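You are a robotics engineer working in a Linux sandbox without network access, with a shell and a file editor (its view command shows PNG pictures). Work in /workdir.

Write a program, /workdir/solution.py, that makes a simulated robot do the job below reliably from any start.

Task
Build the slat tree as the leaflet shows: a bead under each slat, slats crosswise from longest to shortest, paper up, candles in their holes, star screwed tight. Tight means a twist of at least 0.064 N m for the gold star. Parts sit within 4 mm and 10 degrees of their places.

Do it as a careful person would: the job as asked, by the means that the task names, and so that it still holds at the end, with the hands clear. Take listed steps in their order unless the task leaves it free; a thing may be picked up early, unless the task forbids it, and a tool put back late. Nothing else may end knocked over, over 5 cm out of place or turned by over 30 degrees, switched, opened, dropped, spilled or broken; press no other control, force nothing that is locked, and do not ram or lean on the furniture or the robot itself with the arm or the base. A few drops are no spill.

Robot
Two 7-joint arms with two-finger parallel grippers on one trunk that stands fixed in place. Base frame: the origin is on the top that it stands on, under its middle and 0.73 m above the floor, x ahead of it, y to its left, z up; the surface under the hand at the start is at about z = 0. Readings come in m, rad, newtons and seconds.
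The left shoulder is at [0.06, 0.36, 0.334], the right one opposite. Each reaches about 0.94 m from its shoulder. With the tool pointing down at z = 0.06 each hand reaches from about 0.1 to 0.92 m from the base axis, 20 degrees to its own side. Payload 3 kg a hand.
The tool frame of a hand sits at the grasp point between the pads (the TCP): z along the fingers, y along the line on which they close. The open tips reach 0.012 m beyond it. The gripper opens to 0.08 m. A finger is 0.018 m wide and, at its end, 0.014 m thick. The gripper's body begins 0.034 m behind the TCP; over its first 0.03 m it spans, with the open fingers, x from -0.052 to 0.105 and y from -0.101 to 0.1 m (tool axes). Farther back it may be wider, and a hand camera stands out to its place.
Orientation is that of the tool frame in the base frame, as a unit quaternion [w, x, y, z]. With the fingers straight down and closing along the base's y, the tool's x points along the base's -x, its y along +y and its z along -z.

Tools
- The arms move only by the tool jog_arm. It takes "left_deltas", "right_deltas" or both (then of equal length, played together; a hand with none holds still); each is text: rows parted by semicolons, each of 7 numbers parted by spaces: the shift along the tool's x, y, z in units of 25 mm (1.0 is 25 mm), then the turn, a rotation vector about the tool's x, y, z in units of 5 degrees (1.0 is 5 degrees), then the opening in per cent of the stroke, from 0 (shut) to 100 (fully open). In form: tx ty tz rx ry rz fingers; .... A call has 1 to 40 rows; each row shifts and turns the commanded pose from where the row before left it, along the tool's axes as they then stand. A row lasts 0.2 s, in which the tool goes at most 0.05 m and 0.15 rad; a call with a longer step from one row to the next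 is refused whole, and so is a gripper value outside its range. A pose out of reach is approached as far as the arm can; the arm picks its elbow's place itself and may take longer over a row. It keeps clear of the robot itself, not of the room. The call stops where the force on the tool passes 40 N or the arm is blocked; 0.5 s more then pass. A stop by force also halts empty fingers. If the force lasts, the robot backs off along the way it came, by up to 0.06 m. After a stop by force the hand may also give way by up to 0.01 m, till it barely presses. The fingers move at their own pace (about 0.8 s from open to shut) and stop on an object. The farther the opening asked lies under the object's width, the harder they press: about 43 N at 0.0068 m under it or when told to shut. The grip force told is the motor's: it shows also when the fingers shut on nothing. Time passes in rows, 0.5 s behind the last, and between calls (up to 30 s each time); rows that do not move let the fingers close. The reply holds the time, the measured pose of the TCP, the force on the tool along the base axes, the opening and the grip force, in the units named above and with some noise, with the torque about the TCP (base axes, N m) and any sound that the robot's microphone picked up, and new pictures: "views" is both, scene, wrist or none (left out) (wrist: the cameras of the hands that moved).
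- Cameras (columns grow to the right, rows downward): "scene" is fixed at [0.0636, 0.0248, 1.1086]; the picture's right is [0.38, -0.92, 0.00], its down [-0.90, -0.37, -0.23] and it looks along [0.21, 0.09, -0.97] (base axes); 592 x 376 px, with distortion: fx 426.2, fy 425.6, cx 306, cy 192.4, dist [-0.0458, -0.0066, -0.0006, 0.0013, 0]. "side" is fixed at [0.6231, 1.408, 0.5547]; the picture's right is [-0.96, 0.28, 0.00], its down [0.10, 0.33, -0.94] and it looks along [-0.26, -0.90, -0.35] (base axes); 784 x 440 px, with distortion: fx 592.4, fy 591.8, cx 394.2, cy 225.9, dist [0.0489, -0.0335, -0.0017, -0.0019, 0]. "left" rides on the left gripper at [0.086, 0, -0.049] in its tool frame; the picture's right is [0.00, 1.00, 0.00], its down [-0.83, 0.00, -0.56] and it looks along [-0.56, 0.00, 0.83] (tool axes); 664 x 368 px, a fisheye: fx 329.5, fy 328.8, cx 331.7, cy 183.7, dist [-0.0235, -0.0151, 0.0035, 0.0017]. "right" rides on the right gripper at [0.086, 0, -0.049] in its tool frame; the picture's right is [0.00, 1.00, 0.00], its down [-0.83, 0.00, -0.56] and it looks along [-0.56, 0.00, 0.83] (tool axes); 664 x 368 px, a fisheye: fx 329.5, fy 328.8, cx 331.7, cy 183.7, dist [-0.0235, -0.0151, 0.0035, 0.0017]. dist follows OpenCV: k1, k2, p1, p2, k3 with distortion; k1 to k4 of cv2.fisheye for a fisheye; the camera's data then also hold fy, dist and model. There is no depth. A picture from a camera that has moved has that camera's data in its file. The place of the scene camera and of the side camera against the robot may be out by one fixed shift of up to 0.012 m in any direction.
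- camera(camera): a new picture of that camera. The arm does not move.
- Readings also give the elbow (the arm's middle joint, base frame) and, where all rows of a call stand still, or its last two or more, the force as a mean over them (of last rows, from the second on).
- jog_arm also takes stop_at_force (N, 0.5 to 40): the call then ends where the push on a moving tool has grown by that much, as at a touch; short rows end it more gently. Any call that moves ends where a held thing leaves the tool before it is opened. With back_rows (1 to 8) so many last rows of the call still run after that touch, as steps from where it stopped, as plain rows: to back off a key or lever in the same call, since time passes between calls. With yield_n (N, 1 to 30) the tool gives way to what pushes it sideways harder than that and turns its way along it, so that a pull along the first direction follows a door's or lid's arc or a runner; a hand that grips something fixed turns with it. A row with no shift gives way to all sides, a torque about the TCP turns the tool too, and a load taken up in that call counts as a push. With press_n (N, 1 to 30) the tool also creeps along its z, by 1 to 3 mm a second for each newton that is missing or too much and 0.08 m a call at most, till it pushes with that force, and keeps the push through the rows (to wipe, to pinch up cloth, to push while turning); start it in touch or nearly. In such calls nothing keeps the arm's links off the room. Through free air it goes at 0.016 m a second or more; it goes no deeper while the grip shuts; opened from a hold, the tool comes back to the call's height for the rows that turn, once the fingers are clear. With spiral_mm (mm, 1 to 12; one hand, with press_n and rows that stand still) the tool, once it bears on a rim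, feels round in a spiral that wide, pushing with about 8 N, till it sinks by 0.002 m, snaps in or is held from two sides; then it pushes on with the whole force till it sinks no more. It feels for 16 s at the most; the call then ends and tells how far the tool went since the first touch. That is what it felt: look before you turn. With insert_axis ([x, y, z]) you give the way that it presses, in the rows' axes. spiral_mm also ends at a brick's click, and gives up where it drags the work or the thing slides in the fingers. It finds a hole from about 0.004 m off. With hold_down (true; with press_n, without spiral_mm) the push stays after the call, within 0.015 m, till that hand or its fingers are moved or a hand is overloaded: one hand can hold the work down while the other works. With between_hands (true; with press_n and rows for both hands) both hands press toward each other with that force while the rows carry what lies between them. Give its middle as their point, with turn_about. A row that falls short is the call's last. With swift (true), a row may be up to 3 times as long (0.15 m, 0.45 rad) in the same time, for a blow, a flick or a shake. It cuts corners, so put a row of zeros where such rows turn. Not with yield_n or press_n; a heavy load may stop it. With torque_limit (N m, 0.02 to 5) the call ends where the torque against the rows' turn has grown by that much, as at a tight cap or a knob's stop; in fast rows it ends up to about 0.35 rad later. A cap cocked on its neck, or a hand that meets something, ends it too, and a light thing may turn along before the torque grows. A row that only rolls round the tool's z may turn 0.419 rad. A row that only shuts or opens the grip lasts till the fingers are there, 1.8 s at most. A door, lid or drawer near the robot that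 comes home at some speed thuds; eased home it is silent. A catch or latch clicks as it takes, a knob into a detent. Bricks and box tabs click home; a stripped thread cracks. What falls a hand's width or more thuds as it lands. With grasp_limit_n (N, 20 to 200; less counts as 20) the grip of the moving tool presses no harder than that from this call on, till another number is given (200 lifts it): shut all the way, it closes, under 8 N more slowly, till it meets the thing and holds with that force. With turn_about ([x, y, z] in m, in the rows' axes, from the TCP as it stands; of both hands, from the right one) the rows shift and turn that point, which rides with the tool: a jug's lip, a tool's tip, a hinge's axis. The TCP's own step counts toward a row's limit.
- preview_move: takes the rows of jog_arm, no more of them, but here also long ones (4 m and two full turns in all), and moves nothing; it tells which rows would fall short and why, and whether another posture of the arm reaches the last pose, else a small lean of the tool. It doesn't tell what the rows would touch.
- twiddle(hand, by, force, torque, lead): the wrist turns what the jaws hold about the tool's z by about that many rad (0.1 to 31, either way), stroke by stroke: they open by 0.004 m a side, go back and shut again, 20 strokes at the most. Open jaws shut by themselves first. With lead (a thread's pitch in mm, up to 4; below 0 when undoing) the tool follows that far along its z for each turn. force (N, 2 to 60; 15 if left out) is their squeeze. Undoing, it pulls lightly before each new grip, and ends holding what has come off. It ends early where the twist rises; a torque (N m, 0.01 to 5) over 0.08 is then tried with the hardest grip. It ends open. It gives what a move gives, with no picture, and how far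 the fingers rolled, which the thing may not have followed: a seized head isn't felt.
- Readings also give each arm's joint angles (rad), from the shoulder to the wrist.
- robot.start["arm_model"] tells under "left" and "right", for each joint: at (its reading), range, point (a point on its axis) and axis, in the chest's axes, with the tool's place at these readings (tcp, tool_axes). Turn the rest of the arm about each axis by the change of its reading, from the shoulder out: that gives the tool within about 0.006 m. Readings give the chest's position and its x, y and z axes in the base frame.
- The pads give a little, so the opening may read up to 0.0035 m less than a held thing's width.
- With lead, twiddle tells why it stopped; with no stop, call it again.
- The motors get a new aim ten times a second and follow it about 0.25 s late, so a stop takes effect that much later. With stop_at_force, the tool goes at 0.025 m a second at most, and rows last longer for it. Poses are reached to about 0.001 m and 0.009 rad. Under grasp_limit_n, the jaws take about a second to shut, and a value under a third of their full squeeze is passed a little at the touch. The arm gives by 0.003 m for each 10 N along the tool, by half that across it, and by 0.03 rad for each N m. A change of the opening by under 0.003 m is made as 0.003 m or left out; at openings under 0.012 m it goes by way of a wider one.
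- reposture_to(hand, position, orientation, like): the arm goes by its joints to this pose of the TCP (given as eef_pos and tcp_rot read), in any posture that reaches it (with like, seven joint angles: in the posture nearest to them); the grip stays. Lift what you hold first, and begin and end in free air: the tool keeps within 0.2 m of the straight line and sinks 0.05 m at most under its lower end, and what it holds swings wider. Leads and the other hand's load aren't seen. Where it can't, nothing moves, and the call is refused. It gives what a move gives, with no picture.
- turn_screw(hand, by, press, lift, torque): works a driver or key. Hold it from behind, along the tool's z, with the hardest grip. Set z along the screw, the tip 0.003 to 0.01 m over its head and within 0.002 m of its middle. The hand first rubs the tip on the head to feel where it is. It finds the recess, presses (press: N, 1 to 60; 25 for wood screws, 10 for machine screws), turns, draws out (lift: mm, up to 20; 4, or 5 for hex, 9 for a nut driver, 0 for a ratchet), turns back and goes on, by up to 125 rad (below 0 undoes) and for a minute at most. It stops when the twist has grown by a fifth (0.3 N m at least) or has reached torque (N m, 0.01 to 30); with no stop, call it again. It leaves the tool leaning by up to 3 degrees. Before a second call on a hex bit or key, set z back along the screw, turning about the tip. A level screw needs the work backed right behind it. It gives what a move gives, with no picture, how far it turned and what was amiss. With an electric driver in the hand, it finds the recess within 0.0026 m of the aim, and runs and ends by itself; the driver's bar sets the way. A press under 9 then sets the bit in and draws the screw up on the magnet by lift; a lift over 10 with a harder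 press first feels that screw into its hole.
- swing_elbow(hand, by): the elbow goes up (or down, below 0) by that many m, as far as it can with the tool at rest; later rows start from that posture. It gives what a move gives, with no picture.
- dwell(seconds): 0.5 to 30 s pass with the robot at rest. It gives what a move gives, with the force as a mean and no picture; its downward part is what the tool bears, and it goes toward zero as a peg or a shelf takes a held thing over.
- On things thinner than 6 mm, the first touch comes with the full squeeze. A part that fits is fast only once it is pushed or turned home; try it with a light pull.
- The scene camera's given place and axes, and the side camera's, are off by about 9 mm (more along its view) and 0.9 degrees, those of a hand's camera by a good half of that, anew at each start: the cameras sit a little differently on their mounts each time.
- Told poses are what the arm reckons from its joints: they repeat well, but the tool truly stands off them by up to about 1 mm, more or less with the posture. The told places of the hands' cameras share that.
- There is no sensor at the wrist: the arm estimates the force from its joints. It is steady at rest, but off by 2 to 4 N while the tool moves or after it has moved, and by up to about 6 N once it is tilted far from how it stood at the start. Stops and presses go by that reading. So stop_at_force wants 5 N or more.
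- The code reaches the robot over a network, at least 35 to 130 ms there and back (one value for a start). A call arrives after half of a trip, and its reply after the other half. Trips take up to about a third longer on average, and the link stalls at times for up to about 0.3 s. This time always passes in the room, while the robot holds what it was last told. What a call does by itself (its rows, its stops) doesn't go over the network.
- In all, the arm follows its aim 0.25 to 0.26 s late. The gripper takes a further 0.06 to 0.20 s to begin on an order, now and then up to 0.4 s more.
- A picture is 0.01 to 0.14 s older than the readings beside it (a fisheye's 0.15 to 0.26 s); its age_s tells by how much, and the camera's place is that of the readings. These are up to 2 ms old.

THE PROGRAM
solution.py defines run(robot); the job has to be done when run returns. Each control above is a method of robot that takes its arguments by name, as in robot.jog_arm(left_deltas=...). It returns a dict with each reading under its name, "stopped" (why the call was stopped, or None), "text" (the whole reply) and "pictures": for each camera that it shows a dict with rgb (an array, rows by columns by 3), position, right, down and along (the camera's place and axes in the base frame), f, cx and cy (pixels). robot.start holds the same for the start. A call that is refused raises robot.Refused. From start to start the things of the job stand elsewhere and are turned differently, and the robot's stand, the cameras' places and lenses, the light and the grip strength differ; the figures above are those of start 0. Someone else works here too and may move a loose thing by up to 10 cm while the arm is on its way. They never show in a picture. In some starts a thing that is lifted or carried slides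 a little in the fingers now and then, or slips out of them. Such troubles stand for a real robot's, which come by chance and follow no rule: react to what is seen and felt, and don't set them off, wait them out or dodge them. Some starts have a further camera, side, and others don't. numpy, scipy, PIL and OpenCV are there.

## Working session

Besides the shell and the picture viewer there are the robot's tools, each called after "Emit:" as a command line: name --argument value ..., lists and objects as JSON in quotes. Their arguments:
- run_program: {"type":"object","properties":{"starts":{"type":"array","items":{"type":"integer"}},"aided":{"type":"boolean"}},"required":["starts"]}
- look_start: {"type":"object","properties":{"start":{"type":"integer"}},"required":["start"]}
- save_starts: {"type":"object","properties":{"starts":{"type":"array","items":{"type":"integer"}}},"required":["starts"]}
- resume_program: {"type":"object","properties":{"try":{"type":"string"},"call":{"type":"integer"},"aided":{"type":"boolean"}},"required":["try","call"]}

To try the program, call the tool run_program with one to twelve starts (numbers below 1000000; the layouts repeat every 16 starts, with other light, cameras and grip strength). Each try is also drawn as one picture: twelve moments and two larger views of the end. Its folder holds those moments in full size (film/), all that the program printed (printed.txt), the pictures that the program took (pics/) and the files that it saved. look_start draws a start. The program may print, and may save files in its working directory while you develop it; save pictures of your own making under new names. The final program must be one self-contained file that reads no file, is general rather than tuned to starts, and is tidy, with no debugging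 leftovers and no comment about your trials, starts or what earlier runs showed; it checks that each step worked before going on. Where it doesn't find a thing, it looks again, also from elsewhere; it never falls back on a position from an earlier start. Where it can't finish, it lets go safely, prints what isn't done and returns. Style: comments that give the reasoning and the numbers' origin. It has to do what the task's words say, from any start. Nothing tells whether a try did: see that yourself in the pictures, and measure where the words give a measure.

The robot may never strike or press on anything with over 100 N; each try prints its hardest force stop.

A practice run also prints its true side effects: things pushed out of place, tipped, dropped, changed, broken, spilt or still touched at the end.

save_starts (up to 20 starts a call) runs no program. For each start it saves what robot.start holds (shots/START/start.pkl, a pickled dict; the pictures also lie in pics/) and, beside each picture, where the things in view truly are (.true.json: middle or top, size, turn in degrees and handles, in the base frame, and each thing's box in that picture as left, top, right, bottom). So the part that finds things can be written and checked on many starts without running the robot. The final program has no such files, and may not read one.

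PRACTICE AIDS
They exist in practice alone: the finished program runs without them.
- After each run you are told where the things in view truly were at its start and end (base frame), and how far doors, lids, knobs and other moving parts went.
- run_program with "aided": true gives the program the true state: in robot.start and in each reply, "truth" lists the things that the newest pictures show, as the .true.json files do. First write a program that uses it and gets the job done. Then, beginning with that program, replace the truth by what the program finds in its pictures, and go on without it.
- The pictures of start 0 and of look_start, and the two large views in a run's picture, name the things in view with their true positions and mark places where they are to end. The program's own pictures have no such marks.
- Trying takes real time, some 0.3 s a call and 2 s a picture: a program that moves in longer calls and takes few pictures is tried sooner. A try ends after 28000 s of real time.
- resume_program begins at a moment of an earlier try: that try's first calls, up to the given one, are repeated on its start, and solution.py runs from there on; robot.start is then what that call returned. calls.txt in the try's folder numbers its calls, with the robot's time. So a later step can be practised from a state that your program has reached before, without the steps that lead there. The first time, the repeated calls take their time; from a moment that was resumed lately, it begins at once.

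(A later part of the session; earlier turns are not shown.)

```bash
cd /workdir && wc -l src/*.py && cat build.sh && cat src/80_job.py
```

```text
    14 src/00_head.py
   132 src/10_geometry.py
   221 src/20_things.py
   265 src/30_vision.py
   114 src/40_arm.py
   337 src/50_motion.py
   365 src/60_scene.py
   274 src/70_fetch.py
   389 src/80_job.py
  2111 total
#!/bin/bash
# build.sh            -> final ; build.sh dev [STOP] [run call]...   (several run/call pairs: picked by robot.start)
cd /workdir; cat src/*.py > solution.py
if [ "$1" = dev ]; then cat tmp/dev.py >> solution.py; echo "STOP = ${2:-99}" >> solution.py; shift; shift; R=""
 while [ -n "$1" ]; do R="$R('$(basename runs/$1*)', $2),"; shift; shift; done; echo "RESUME = [$R]" >> solution.py; fi
python -c "import ast;ast.parse(open('solution.py').read())"


# ---------------------------------------------------------------------------------------------
# The job
# ---------------------------------------------------------------------------------------------

STROKE = (-70, 110)  # the wrist's roll at both ends of a half turn; its range of 164 degrees leaves a quarter turn before it
LIFT = 0.013  # gets the tree 5 mm off the board: some 5 mm only undo a push, and the arm gives 3 mm under the tree's 9 N


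class Job(Fetcher):
    def __init__(self, scene):
        super().__init__(scene)
        self.tight = False
        self.pressed = set()  # the holes whose candle was seen to be all the way in
        self.home = None  # how the foot was turned at first

    def open_holes(self):
        return [hole for hole in self.scene.holes() if hole not in self.pressed or hole not in self.scene.lit]

    def askew(self):
        """Degrees by which the tree has been turned anticlockwise since the start. Half a turn doesn't show."""
        return wrap(self.scene.tree_heading() - self.home, 180)

    def undone(self):
        scene, parts, empty = self.scene, 12 - len(self.scene.stack), len(self.open_holes())
        return [text for text, left in ((f"{parts} beads and slats aren't on the rod", parts),
                                        (f"{empty} candles aren't in their holes", empty),
                                        ("the star isn't screwed tight", not (self.tight and scene.star_is_on()))) if left]

    def step(self):
        """The next thing in the leaflet's order."""
        scene = self.scene
        if self.home is None:
            self.home = heading(scene.foot.pose)
        if len(scene.stack) < 12:
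            self.make_room()
            self.thread()
        elif self.open_holes():
            self.add_candle()
        elif abs(self.askew()) > 20 and not scene.star_is_on():
            self.swivel(self.askew())
        else:
            self.add_star()

    def watch(self, hand, target):
        """A picture from the other hand, across this hand's line of sight, along which one camera judges depth poorly."""
        watcher, sight = hand.other, heading(hand.pose)
        around = moved(hand.pose, grown(SWEEP, 0.005))
        for yaw in sorted((sight + 90, sight - 90), key=lambda yaw: abs(wrap(yaw + 90 * watcher.side))):
            view = watcher.look_at(target, 0.26, yaw, -30, around)
            if view:
                return [view]
        return []

    def sight(self, hand, watched=False):
        """Measures the held thing and the tree in the same pictures, so that the arms' own errors drop out."""
        scene, thing, views = self.scene, hand.load, [hand.look()]
        if not scene.find_held(hand, views):
            self.lay_aside(hand)
            raise Trouble(f"the {thing.name} has shifted in the fingers")
        scene.fit_tree(views)
        for view in self.watch(hand, carry(scene.foot.pose, (0, 0, Foot.stud))) if watched else ():
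            view.camera = Camera(view.camera.correction.copy(), view.camera.tint)
            scene.fit_tree([*views, view], [([thing], pinched(hand))], [(view.camera, leeway(2, 2, 0.2, 0.2))])
            hand.grip = inv(hand.pose) @ thing.pose
        return views

    # ----- turning the tree on its loose foot -----

    def hover(self):
        """Brings the better hand over the rod, above the star's top, with the fingers wide enough to pass round the star."""
        ways = [(hand, hand.over(self.scene.foot.place + 0.195 * UP, 0.1)) for hand in self.scene.hands if not hand.load]
        hand, over = min(ways, key=lambda way: way[1].cost if way[1] else np.inf)
        if over is None:
            raise Trouble("no hand gets over the tree")
        hand.other.park()
        hand.set_fingers(0.074)
        hand.go(over.posture)
        return hand

    def grip_top(self, hand, thing):
        """The star or the top slat, by the handle that needs the smaller turn of the wrist."""
        upright = pose(thing.place) @ turn("z", heading(thing.pose))
        grasp = min(thing.handles, key=lambda grasp: apart(upright @ grasp.tool, hand.pose)[1])
        tool = upright @ grasp.tool
        hand.move(pose(hand.pose[:3, 3], tool[:3, :3]), tool)
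        if not hand.take(thing, grasp):
            raise Trouble(f"the fingers missed the {thing.name}")

    def swivel(self, by):
        """Clockwise, by the top slat on the square rod."""
        scene, hand = self.scene, self.hover()
        hand.spin(-by / 2 - hand.roll, scene.foot.place)
        scene.fit_tree([hand.look()])
        try:
            self.grip_top(hand, scene.slats[-1])
            hand.spin(by, scene.foot.place, rate=4)
            scene.turn_tree(by)
        finally:
            hand.let_go(0.06)
        scene.place_tree([scene.foot.pose @ turn("z", play) for play in (0, 6, -6)], [hand.look()])

    def present(self, slat, socket):
        """Turns the tree if a column or the other arm makes the hole hard to get at. An easy candle costs about 5."""
        scene, candles = self.scene, self.scene.spare(self.scene.candles)
        hand = candles and scene.holder(candles[0])

        def effort(by):
            scene.turn_tree(by)
            errand = self.candle_errand(slat, socket)
            way = self.put(hand, hand.load, hand.grasp, errand) if hand else self.best_way(candles[0], errand)
            scene.turn_tree(-by)
            return (way.cost if way else 100) + (2 + abs(by) / 45 if by else 0)

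        if candles and (not hand or hand.load.serves(hand.grasp.tool)) and effort(0) > 11:
            by = min((0, 30, -30, 60, -60, 90, -90), key=effort)
            if by:
                self.swivel(by)

    # ----- beads and slats -----

    def make_room(self):
        """Before a slat goes on: lays aside what the slats would bar the hands from, by the time its turn comes."""
        scene, level = self.scene, len(self.scene.stack)
        if level % 2 == 0 or any(hand.load for hand in scene.hands):
            return
        for thing in scene.spare([*scene.beads, *scene.slats[level // 2 + 1:], scene.star]):
            if norm(thing.place - scene.foot.place) < 0.25:
                tree = scene.coming(thing)
                lifted = np.array([shift(z=z) @ thing.pose for z in np.arange(0, 0.08, 0.01)])
                if solid_gaps(lifted, thing.solid, tree).min() < 0 or not self.best_way(thing, solid=scene.obstacles([thing]) + tree):
                    self.lay_aside(self.pick_up(thing))

    def thread(self):
        """The rod's top meets the palm, so a part is let go some 3 cm down the rod, and slides the rest."""
        scene, level = self.scene, len(self.scene.stack)
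        above = shift(z=max(BOARD + 0.18 - scene.seat(level)[2, 3], 0.003))
        hand = self.fetch(scene.next_parts(), Errand(above @ scene.seat(level), 0.05))
        part, aside = hand.load, hand.roomiest([shift(y=0.045), shift(y=-0.045)])  # a held slat would hide the rod
        for attempt in range(3):
            hand.move(hand.pose @ aside)
            self.sight(hand, watched=attempt + self.troubles > 0)
            goal = above @ part.nearest(scene.seat(level)) @ inv(hand.grip)
            high = shift(z=0.05) @ goal
            hand.move(high)
            hand.move(goal, step=0.003, stop_at_force=6)
            if scene.on_rod(part, Foot.shoulder + 0.004):  # its underside is past the rod's end, even if it rubs
                break
            hand.move(high)
        else:
            raise hand.failed(hand.q, f"the {part.name} doesn't go onto the rod")
        hand.release()
        hand.move(high, high @ aside)
        part.pose = part.nearest(scene.seat(level))
        view = hand.look()
        scene.fit_tree([view])
        part.pose = part.nearest(scene.seat(level))
        if scene.confirm(part, [view], SEATED):
            scene.take_stock()
        if len(scene.stack) == level:
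            part.pose = None
            raise Trouble(f"the {part.name} didn't slide down to its place")

    # ----- candles -----

    def candle_errand(self, slat, socket):
        return Errand(shift(z=-slat.give) @ slat.pose @ pose(socket), slat.give + 0.028, [slat])

    def sight_candle(self, hand):
        """One camera judges the candle's distance and slant to 3 mm and 4 degrees. The rack told them better, unless it has slid."""
        taken = hand.grip
        self.sight(hand)
        distance, degrees = apart(taken, hand.grip)
        if distance < 0.007 and degrees < 12:
            hand.grip = taken
            hand.follow()

    def upright(self, hand, foot):
        """The tool pose that stands the held candle on this point."""
        return pose(foot) @ turn("z", heading(hand.load.pose)) @ inv(hand.grip)

    def tipped(self, slat, socket, view):
        """The pose of the slat while a candle presses on its end."""
        level = slat.pose
        seeds = [level @ turn("y", np.sign(socket[0]) * tilt) for tilt in (2.5, 0, 5, 7.5)]
        seen = self.scene.choose(slat, seeds, [view], leeway(1, 0.5, (1, 2), 1, level), bar=-0.2)
        found, slat.pose = slat.pose, level
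        if not seen:
            raise Trouble(f"the {slat.name} isn't to be seen under the candle")
        return found

    def feel_candle(self, hand, slat, socket):
        """Stands the candle beside its hole. Its foot is then where the line of sight meets the paper, to about 0.4 mm."""
        scene, candle = self.scene, hand.load
        mouth, across = carry(slat.pose, socket) + HOLE * UP, hand.pose[:3, 1]
        beside = self.upright(hand, mouth + 0.007 * across * np.sign(across @ (mouth - slat.place)))
        hand.move(shift(z=0.006) @ beside)
        for depth in (0.004, 0.008):
            hand.move(shift(z=-depth) @ beside, step=0.004)
            view = hand.look()
            top = self.tipped(slat, socket, view) @ shift(z=0.006)
            if angle(top[:3, 2], UP) > 1:
                eye, foot = carry(inv(top), [view.pose[:3, 3], candle.place])
                candle.pose = pose(carry(top, foot + (eye - foot) * foot[2] / (foot[2] - eye[2])), candle.pose[:3, :3])
                fit([([candle], leeway(2, 0.05, 3, 0.1, top))], [view], [part for part in scene.known() if part is not slat], reach=8)
                hand.grip = pose(carry(inv(hand.pose), candle.place), hand.grip[:3, :3])
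                slat.pose = shift(*top[:2, 3], slat.place[2]) @ turn("z", heading(top))
                break
        hand.move(shift(z=0.006) @ beside, step=0.006)

    def press_candle(self, hand, slat, socket, seated):
        """Pushes past the tool pose `seated`, and comes back to it. Tells how high the candle stands, by the slat's tilt.

        At 7 mm or more it has missed the hole. If it is only part way in, twisting helps it down.
        """
        for more, yaws in ((0, ()), (0.002, (5, -5) * 3), (0.003, (5, -5) * 3)):
            deep = shift(z=-slat.give - more) @ seated
            pivot = pose(carry(deep @ hand.grip, (0, 0, 0)))
            twists = [pivot @ turn("z", yaw) @ inv(pivot) @ deep for yaw in yaws]
            if hand.move(deep, deep, *twists, deep, seated, step=0.002, stop_at_force=12):
                hand.move(seated)
            high = hand.load.place[2] - carry(self.tipped(slat, socket, hand.look()), socket)[2]
            if not 0.002 < high < 0.007:
                break
        return high

    def insert_candle(self, hand, slat, socket):
        """A hole takes the candle from 1.4 mm off."""
        for _ in range(4):
            self.sight_candle(hand)
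            self.feel_candle(hand, slat, socket)
            seated = self.upright(hand, carry(slat.pose, socket))
            hand.move(shift(z=HOLE + 0.005) @ seated)
            high = self.press_candle(hand, slat, socket, seated)
            if high < 0.004:
                return high
            hand.move(shift(z=0.028) @ seated, step=0.005)
        raise hand.failed(hand.q, "the candle doesn't go into its hole")

    def add_candle(self):
        scene = self.scene
        slat, socket = hole = self.open_holes()[0]
        self.pressed.discard(hole)
        if hole in scene.lit:
            hand, _ = self.seize(scene.lit[hole], self.candle_errand(slat, socket))
            high = self.press_candle(hand, slat, socket, shift(z=carry(slat.pose, socket)[2] - hand.load.place[2]) @ hand.pose)
        else:
            self.present(slat, socket)
            hand = self.fetch(scene.candles, self.candle_errand(slat, socket))
            high = self.insert_candle(hand, slat, socket)
        candle = scene.lit[hole] = hand.load
        hand.let_go(0.03)
        views = [hand.look()]
        scene.fit_tree(views)
        candle.pose = shift(z=high) @ candle.pose
        seen = scene.confirm(candle, views, leeway(0.3, 3, 1, 1))
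        if candle.place[2] < carry(slat.pose, socket)[2] + 0.0028:
            self.pressed.add(hole)
        if not seen or hole not in self.pressed:
            raise Trouble("the candle doesn't sit in its hole")

    # ----- the star -----

    def star_height(self):
        return (inv(self.scene.foot.pose) @ self.scene.star.pose)[2, 3]

    def tree_hangs(self, hand):
        """A light pull on the star: if the thread has caught, the tree comes up with it."""
        scene, parts = self.scene, self.scene.tree()
        scene.fit_tree([hand.look()])
        before, low = scene.foot.place[2], hand.pose
        hand.move(shift(z=LIFT) @ low, stop_at_force=25)
        lifted = hand.pose[2, 3] - low[2, 3]
        for part in parts:
            part.pose = shift(z=lifted / 2) @ part.pose
        fit([(parts, leeway(0.3, 5, 0.1, 0.3))], [hand.look()], scene.known(), reach=10)
        hangs = scene.foot.place[2] - before > lifted / 2
        scene.arrange()
        hand.move(shift(z=-0.002 if hangs else 0.012) @ low, step=0.004)
        return hangs

    def set_star_on(self):
        """The bore takes the stud from 1 mm off. If the pictures' aim keeps missing, it is tried all round that."""
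        scene, star = self.scene, self.scene.star
        hand = self.fetch([star], Errand(scene.foot.pose @ shift(z=Foot.stud + 0.002), 0.03))
        for attempt in range(8):
            off = carry(turn("z", 120 * attempt + 60 * (attempt > 4)), (0.001 * (attempt > 1), 0, 0))

            def aim(height):
                return pose(carry(scene.foot.pose, (0, 0, Foot.stud + height)) + off) @ turn("z", heading(star.pose)) @ inv(hand.grip)

            hand.spin(STROKE[0] - hand.roll, star.place)
            hand.move(aim(0.012))
            self.sight(hand, watched=True)
            hand.other.park()
            hand.move(aim(0.008), aim(0.003), step=0.005)
            hand.move(aim(-0.005), step=0.001, stop_at_force=5)
            try:
                between_pads = carry(hand.pose, hand.grip[:3, 3] * [1, 0, 1])  # surer than the pictures
                hand.spin(STROKE[1] - hand.roll, between_pads, rate=6, press_n=5)
                if self.tree_hangs(hand):
                    return hand
            except Trouble:
                hand.let_go(0.05)  # the star may have caught, and would take the tree along
                raise
        hand.move(aim(0.03))
        raise hand.failed(hand.q, "the star's thread doesn't catch")

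    def find_star(self, views):
        """The star and the tree under it, in the same pictures."""
        scene, star = self.scene, self.scene.star
        star.pose = pose(carry(scene.foot.pose, (0, 0, self.star_height()))) @ turn("z", heading(star.pose))
        scene.fit_tree(views, [([star], leeway(0.3, 2, 0.5, 5))])
        if match([star], views, scene.known()).share < star.sure - 0.1:
            raise Trouble("the star isn't on the stud")

    def tighten(self, hand, by):
        """A short turn; tells whether the tree came along, as it does once the star is on its seat, a hard stop.

        Pressed with 10 N, the loose foot slips on the board at 0.25 to 0.5 N m: four times what "tight" asks
        for or more, and no harm to the thread. The wrist's own torque reading wanders by 0.1 N m.
        """
        scene, before = self.scene, self.askew()
        hand.spin(by, scene.star.place, rate=4, press_n=10)
        scene.place_tree([scene.foot.pose @ turn("z", -along) for along in np.arange(0, by + 1, 7.5)], [hand.look()])
        return wrap(before - self.askew(), 180) > 8

    def turn_home(self, hand):
        """One stroke in short turns; tells whether the star is tight.

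        The tree is then turned back just off the board, and 15 degrees too far: so the last turn tightens, too.
        """
        scene = self.scene
        while hand.roll < STROKE[1] - 10:
            if self.tighten(hand, 30):
                low, back = hand.pose, max(self.askew(), -50) - 15
                hand.move(shift(z=LIFT) @ low, stop_at_force=25)
                hand.spin(back, scene.star.place, rate=4)
                scene.turn_tree(back)
                hand.move(shift(z=low[2, 3] - 0.002 - hand.pose[2, 3]) @ hand.pose, step=0.004)
                scene.place_tree([scene.foot.pose], [hand.look()])
                if self.tighten(hand, 15):
                    return True
        return False

    def add_star(self):
        """Half turns, since the plate is the same after one; the pitch is 1 mm, and the last 2 mm to the rod's shoulder go slowly."""
        scene, star = self.scene, self.scene.star
        self.tight = False
        hand = self.hover() if scene.star_is_on() else self.set_star_on()
        try:
            for _ in range(24):
                hand.let_go(0.005, spare=0.064)  # wide enough to pass round the star's points
                views = [hand.look()]
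                hand.spin(STROKE[0] - hand.roll, scene.foot.place)
                self.find_star([*views, hand.look()])
                if self.tight:
                    return
                self.grip_top(hand, star)
                if self.star_height() > Foot.shoulder + 0.002:
                    hand.spin(STROKE[1] - hand.roll, star.place, press_n=6)
                else:
                    self.tight = self.turn_home(hand)
            raise Trouble("the star doesn't come to its seat")
        finally:
            hand.let_go(0.05)


def run(robot):
    scene = Scene(robot)
    job, unsure = Job(scene), True
    while (unsure or job.undone()) and job.troubles < 6:
        try:
            if unsure:
                scene.survey()
                unsure = False
            else:
                job.step()
                job.troubles, unsure = 0, not job.undone()  # the finished tree gets a last look from all sides
        except (Trouble, robot.Refused) as trouble:
            print(f"Looking again: {trouble}")
            job.troubles, unsure = job.troubles + 1, True
    for hand in scene.hands:
        with contextlib.suppress(Trouble, robot.Refused):
            if hand.load:
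                job.lay_aside(hand)
            hand.park()
    print("Not done: " + "; ".join(job.undone()) if job.undone() else "The tree is built.")
```

```bash
cd /workdir && cat src/50_motion.py
```

```text
# ---------------------------------------------------------------------------------------------
# Moving a hand clear of everything known
# ---------------------------------------------------------------------------------------------

class Trouble(Exception):
    """A step didn't work. The job looks at things anew and tries it again."""


# The scene camera's pole stands between the arms, with a bracket that reaches forward.
POLE = drum(0.05, (0, 0.06)) + block((-0.03, 0.03), (-0.03, 0.03), (0, 1.1)) + block((0, 0.065), (-0.035, 0.035), (0.05, 0.2))
CAMERA = shift(0.086, 0, -0.049) @ turn("y", -34)  # in the tool frame; it looks along its z
SPARE = 0.013  # the fingers open this much wider than what they take or let go
Reach = collections.namedtuple("Reach", "cost index tool high posture")


class Hand:
    def __init__(self, name, scene):
        self.name, self.scene = name, scene
        self.arm = Arm(name, scene.robot.start)
        self.opening = 0.08
        self.load, self.grip, self.width = None, None, 0.0  # the thing held, its pose in the tool frame, its width
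        self.camera = Camera(np.eye(4), np.array([1.08, 1, 0.84]))
        self.side = np.sign(self.arm.shoulder[1])
        self.failures = np.zeros((0, 7))  # postures from which a step went wrong
        self.bumps = np.zeros((0, 3))  # where the TCP was heading when the arm met something unknown
        # Where it waits while the other hand works: high up, and on the open side also swung out.
        rest = shift(-0.24, 0.74, 0.42) @ downward(128) if name == "left" else shift(0.4, -0.33, 0.54) @ downward()
        self.rest = self.arm.postures(rest[None])[0][0, 0]

    @property
    def other(self):
        return next(hand for hand in self.scene.hands if hand is not self)

    @property
    def q(self):
        return np.array(self.scene.readings[f"{self.name}_joint angles"])

    @property
    def gap(self):
        return self.scene.readings[f"{self.name}_finger_gap"]

    @property
    def pose(self):
        rotation = Rotation.from_quat(np.roll(self.scene.readings[f"{self.name}_tcp_rot"], -1))
        return pose(self.scene.readings[f"{self.name}_eef_pos"], rotation.as_matrix())

    @property
    def roll(self):
        """Degrees that the wrist stands from the middle of its range, counted the way that tightens a screw."""
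        sense = np.sign(self.arm.axes[6] @ self.arm.tool[:3, 2])
        return sense * np.degrees(self.q[6] - (self.arm.low[6] + self.arm.high[6]) / 2)

    @property
    def grasp(self):
        return Grasp(0, inv(self.grip), self.width)

    def front(self):
        """The fingers as they stand, with what they hold."""
        return fingers(self.gap) + (moved(self.grip, self.load.solid) if self.load else [])

    def shape(self):
        return moved(self.pose, PALM + self.front())

    def view(self, picture):
        blockers = POLE + moved(self.pose, fingers(self.gap)) + moved(self.other.pose, PALM + fingers(self.other.gap))
        for hand in self.scene.hands:
            links = zip(hand.arm.balls(hand.q[None])[0], hand.arm.radii, hand.arm.link)
            blockers += hand.arm.stand + [(pose(centre), np.full(3, 0.9 * radius)) for centre, radius, link in links
                                          if hand is not self or link < 4]
        return View(picture, self.camera, blockers)

    def look(self):
        """A picture may be 0.26 s old, so the hand rests first."""
        self.scene.call("dwell", seconds=0.5)
        return self.view(self.scene.robot.camera(camera=self.name)["pictures"][self.name])

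    def look_at(self, target, distance, yaw, lean, avoid=()):
        """A picture of the target from about that side, or None if the arm can't get there."""
        changes = list(itertools.product((0, 20, -20, 40, -40), (0, 10, -10)))
        cameras = [downward(yaw + a, lean + b) @ CAMERA for a, b in changes]
        tools = np.array([pose(target - distance * T[:3, 2], T[:3, :3]) @ inv(CAMERA) for T in cameras])
        solid = self.scene.obstacles() + self.other.shape() + list(avoid)
        costs = [abs(a) / 20 + abs(b) / 10 for a, b in changes]
        reach = next(self.reaches(tools, costs, self.front(), np.zeros(3), solid, self.other.q), None)
        if not reach or not self.travel(reach.posture):
            return None
        view = self.look()
        view.blockers += moved(self.pose, self.front())
        return view

    # ----- clearances -----

    def hand_gaps(self, tools, front, solid):
        """The palm keeps 3 mm more than the fingers, as small turns move its ends farther.

        The robot itself stops the hand some 15 mm from a column.
        """
        return np.min([solid_gaps(tools, PALM, solid + self.scene.ground()) - 0.003, solid_gaps(tools, front, solid),
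                       solid_gaps(tools, PALM + front, self.scene.stands(), far=0.055) - 0.013], axis=0)

    def arm_gaps(self, q, front, solid, partner):
        """Room of the links, and of the hand from both arms. Links keep 10 mm more, for the elbow's play.

        The robot itself stops some 25 mm from the other arm's shoulder and upper arm.
        """
        arm, other = self.arm, self.other.arm
        balls, tools, outer = arm.balls(q), arm.tools(q), arm.link >= 4
        solid = solid + self.scene.ground() + other.stand + moved(other.tools(partner[None])[0], PALM)
        gaps = [ball_gaps(balls[:, arm.link > 0], arm.radii[arm.link > 0], solid) - 0.01,
                ball_gaps(balls[:, outer], arm.radii[outer], arm.stand) - 0.01]
        others = np.broadcast_to(other.balls(partner[None]), balls.shape)
        for own, centres, radii in ((outer, balls[:, arm.link < 2], arm.radii[arm.link < 2]),
                                    (arm.link > 0, others, other.radii + 0.03 * (other.link < 2))):
            between = norm(balls[:, own, None] - centres[:, None], axis=-1) - arm.radii[own, None] - radii
            local = np.einsum("nbi,nij->nbj", centres - tools[:, None, :3, 3], tools[:, :3, :3])
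            gaps += [between.min(axis=(1, 2)) - 0.01, ball_gaps(local, radii, PALM + front) - 0.01]
        return np.min(gaps, axis=0)

    def reaches(self, tools, costs, front, rise, solid, partner=None):
        """Ways to stand at one of `tools` and move straight by `rise` from there, roughly best first."""
        partner = self.other.rest if partner is None else partner
        costs, shares, swings = np.array(costs), (0, 0.15, 0.35, 0.65, 1), (0.0, 0.7, -0.7, 1.4, -1.4)
        lines = np.repeat(tools[None], len(shares), axis=0)
        lines[..., :3, 3] += np.reshape(shares, (-1, 1, 1)) * rise
        left = np.nonzero(solid_gaps(tools, front, self.scene.ground(), far=0.002) > 0.0005)[0]
        left, found = left[np.argsort(costs[left], kind="stable")], []
        for first in range(0, len(left), 48):
            batch = left[first:first + 48]
            while found and found[0].cost < costs[batch[0]] + 6:  # an easy way costs about 3 more than its tool pose
                yield found.pop(0)
            room = np.ones(len(batch))
            for line in lines:
                room = np.minimum(room, self.hand_gaps(line[batch], front, solid))
                batch, room = batch[room > 0.001], room[room > 0.001]
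            if not len(batch):
                continue
            q, good = self.arm.postures(tools[batch], swings)
            q, index, room = q[good], np.repeat(batch, len(swings))[good.ravel()], np.repeat(room, len(swings))[good.ravel()]
            if not len(q):
                continue
            cost = costs[index] + 0.012 / (room + 0.002) + self.arm.strain(q)[0]
            room = self.arm_gaps(q, front, solid, partner)
            for line in lines[2::2]:
                q, good = self.arm.solve(q, line[index], rounds=8)
                room = np.minimum(room, np.where(good, self.arm_gaps(q, front, solid, partner), -1))
            cost += 0.03 / (np.abs(room) + 0.01) + self.arm.strain(q)[0] + 0.15 * np.abs(q - self.q).max(axis=1)
            failures = (np.abs(q[:, None] - self.failures).max(axis=-1) < 0.3).sum(axis=1)
            found += [Reach(cost[i] + 4 * failures[i], index[i], tools[index[i]], lines[-1, index[i]], q[i])
                      for i in np.nonzero((room > 0) & (failures < 3))[0]]
            found.sort(key=lambda reach: reach.cost)
        yield from found

    def over(self, point, rise=0.0):
        """The best way to stand straight over a point with room for the wrist to roll, or None."""
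        tools = np.array([pose(point) @ downward(yaw) for yaw in range(0, 360, 90)])
        return next(self.reaches(tools, np.zeros(4), SWEEP, rise * UP, self.scene.obstacles(self.scene.tree())), None)

    def roomiest(self, steps):
        """Of some short steps in the tool's axes, the one that leaves the arm the most room."""
        q, good = self.arm.solve(np.array([self.q] * len(steps)), self.pose @ steps)
        return steps[np.argmax(good + self.path_gaps(q) - 0.01 * self.arm.strain(q)[0])]

    def failed(self, posture, text):
        """The trouble to raise. Other postures are then preferred, so that the next try goes differently."""
        self.failures = np.r_[self.failures, [posture]]
        return Trouble(text)

    # ----- long moves, by the joints -----

    def path_gaps(self, q):
        front, solid, tools = self.front(), self.scene.obstacles(), self.arm.tools(q)
        solid = solid + self.other.shape()
        return np.min([self.hand_gaps(tools, front, solid), self.arm_gaps(q, front, solid, self.other.q),
                       solid_gaps(tools, front, self.scene.ground()),
                       norm(tools[:, None, :3, 3] - self.bumps, axis=-1).min(axis=1, initial=1) - 0.08], axis=0)

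    def route(self, goal, margin, detours, banned):
        """The quickest chain of joint-space lines that keeps the margin, by way of raised postures and random detours."""
        ends = np.array([self.q, goal])
        tools = self.arm.tools(ends)
        seeds, vias, random = [], [], np.random.default_rng(detours)
        for q, tool in zip(ends, tools):
            outward = unit((tool[:3, 3] - self.arm.shoulder) * [1, 1, 0])
            for height, out in itertools.product((0.0, 0.2, 0.31, 0.38), (0, 0.1, -0.1)):
                seeds.append(q)
                vias.append(pose(out * outward + UP * max(height - tool[2, 3], 0.02)) @ tool)
        for share in random.uniform(-0.5, 1.5, detours).clip(0, 1):
            seeds.append(ends[0] + share * (ends[1] - ends[0]))
            away = random.normal(size=3) * random.choice((0.03, 0.08, 0.15))
            vias.append(shift(*away[:2], abs(away[2])) @ self.arm.tools(seeds[-1][None])[0])
        eases = 0.15 * (np.arange(len(vias)) % 2)[:, None]
        vias, good = self.arm.solve(np.array(seeds), np.array(vias), rounds=15, ease=eases)
        between = np.linspace(*ends, 7)
        # High up, near and far, on bearings between the ends', with their rolls or one between.
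        middle = np.array([(q[0] + q[2], raised, 0, bent, 0, wrist, roll) for q in between for roll in (q[6], *ends[:, 6])
                           for raised, bent, wrist in ((-0.24, 2.11, 1.27), (-0.69, 2.53, 1.3))])
        nodes = np.concatenate([ends, vias[good], np.clip(middle, self.arm.low + 0.1, self.arm.high - 0.1)])
        room = self.path_gaps(nodes)

        def needed(points):  # less near the two ends, which may well lie close to things
            away = norm(points[:, None] - tools[:, :3, 3], axis=-1)
            return np.minimum(margin, (room[:2] - 0.004 + 3 * margin * away).min(axis=1))

        def free(a, b):
            q = np.linspace(a, b, 4 + int(np.abs(b - a).max() / 0.04))
            points = self.arm.tools(q)[:, :3, 3]
            straight = np.linspace(points[0], points[-1], len(q))
            return (norm(points - straight, axis=1).max() < 0.16 and points[:, 2].min() > straight[:, 2].min() - 0.03
                    and (self.path_gaps(q) >= needed(points)).all())

        nodes = nodes[room >= needed(self.arm.tools(nodes)[:, :3, 3])]
        times = 0.8 + 1.4 * np.abs(nodes[:, None] - nodes).max(axis=-1)  # seconds that reposture_to takes
        for refused in banned:
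            times[0, np.abs(nodes - refused).max(axis=1) < 0.05] = np.inf
        checked = set()
        while True:
            before = csgraph.dijkstra(times, indices=1, return_predecessors=True, directed=False)[1]
            if before[0] < 0:
                return None
            chain = [0]
            while chain[-1] != 1:
                chain.append(before[chain[-1]])
            for a, b in zip(chain, chain[1:]):
                if (a, b) not in checked and not free(nodes[a], nodes[b]):
                    times[a, b] = times[b, a] = np.inf
                    break
                checked.add((a, b))
            else:
                return nodes[chain[1:]]

    def reposture(self, q):
        tool = self.arm.tools(q[None])[0]
        stopped = self.scene.call("reposture_to", hand=self.name, position=tool[:3, 3].tolist(), like=q.tolist(),
                                  orientation=np.roll(Rotation.from_matrix(tool[:3, :3]).as_quat(), 1).tolist())
        self.follow()
        if stopped:
            at = self.pose[:3, 3]
            self.bumps = np.r_[self.bumps, [at + 0.03 * unit(tool[:3, 3] - at)]]
            raise Trouble(f"the {self.name} arm was stopped on its way: {stopped}")

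    def travel(self, goal):
        """Goes to a posture, and tells whether there was a free way."""
        banned = []
        for _ in range(6):
            if np.abs(goal - self.q).max() < 0.003:
                return True
            routes = (self.route(goal, *effort, banned) for effort in ((0.035, 0), (0.02, 0), (0.015, 40), (0.008, 100), (0.006, 400)))
            chain = next((chain for chain in routes if chain is not None), None)
            if chain is None:
                break
            try:
                for q in chain:
                    self.reposture(q)
                return True
            except self.scene.robot.Refused:
                banned.append(q)
        self.failures = np.r_[self.failures, [goal]]
        return False

    def go(self, goal):
        if not self.travel(goal):
            raise Trouble(f"no free way for the {self.name} arm")

    def park(self):
        """If the other hand bars the way, that one goes first."""
        if np.abs(self.q - self.rest).max() > 0.15 and not self.travel(self.rest):
            self.other.go(self.other.rest)
            self.go(self.rest)

    # ----- short moves, in straight lines -----

    def rows(self, goals, step, degrees):
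        rows, at = [], self.pose
        for goal in goals:
            start, count = at, int(max(np.divide(apart(at, goal), (step, degrees)))) + 1
            for share in np.arange(1, count + 1) / count:
                local = inv(at) @ blend(start, goal, share)
                rows.append([*local[:3, 3] / 0.025, *np.degrees(rotvec(local)) / 5])
                at = at @ local
        return "; ".join(" ".join(f"{value:.5f}" for value in [*row, self.opening / 0.0008]) for row in rows or [[0] * 6])

    def move(self, *goals, step=0.015, degrees=8, **options):
        """Straight through the goals, so far in each row. With options that end it at a touch, tells if they did."""
        stopped = self.scene.call("jog_arm", **{f"{self.name}_deltas": self.rows(goals, step, degrees)}, views="none", **options)
        self.follow()
        if goals and not options and (stopped or apart(self.pose, goals[-1])[0] > 0.005):
            raise self.failed(self.q, f"the {self.name} hand fell short: {stopped or 'out of reach'}")
        return stopped

    def spin(self, by, axis, rate=8, **options):
        """Rolls by so many degrees, `rate` in a row, about the upright line through the point `axis`."""
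        pivot, tool = pose(axis), self.pose
        turns = np.linspace(0, by, int(abs(by) / rate) + 2)[1:]
        if "press_n" in options:  # a push takes about a second to build up
            turns = np.r_[np.zeros(4), turns]
        return self.move(*(pivot @ turn("z", -a) @ inv(pivot) @ tool for a in turns), degrees=rate + 0.1, **options)

    def set_fingers(self, opening):
        if opening != self.opening:
            self.opening = opening
            self.move()

    def follow(self):
        """What the hand holds goes with it, unless it has left the fingers."""
        if self.load:
            self.load.pose = self.pose @ self.grip
            if self.gap < 0.004 or "left the tool" in (self.scene.readings["stopped"] or ""):
                lost, self.load.pose, self.load = self.load, None, None
                raise Trouble(f"the {lost.name} slipped out of the fingers")

    def take(self, thing, grasp):
        """Shuts the fingers, and tells by their gap whether they have it; the pads give by up to 3.5 mm."""
        self.set_fingers(0.0)
        if not grasp.width - 0.004 < self.gap < grasp.width + 0.002:
            self.set_fingers(grasp.width + SPARE)
            return False
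        off = inv(self.pose) @ thing.pose @ grasp.tool
        centred = twist(np.r_[off[:3, 3], rotvec(off)] * [1, 0, 1, 0, 1, 0])  # the pads square it between them
        self.load, self.grip, self.width = thing, centred @ inv(grasp.tool), grasp.width
        return True

    def lift(self, high):
        """Toward `high`, as far as what the hand holds stays clear of the arm's column."""
        line = np.array([blend(self.pose, high, share) for share in np.linspace(0.2, 1, 9)])
        clear = np.minimum.accumulate(solid_gaps(line, self.front(), self.arm.stand) > 0.008)
        self.move(line[max(clear.sum() - 1, 0)])

    def release(self, spare=SPARE):
        self.load = None
        self.set_fingers(self.width + spare)

    def let_go(self, rise, spare=SPARE):
        if self.load:
            self.release(spare)
        self.move(shift(z=rise) @ self.pose, stop_at_force=20)  # if it falls short, the next long move finds a way out
```

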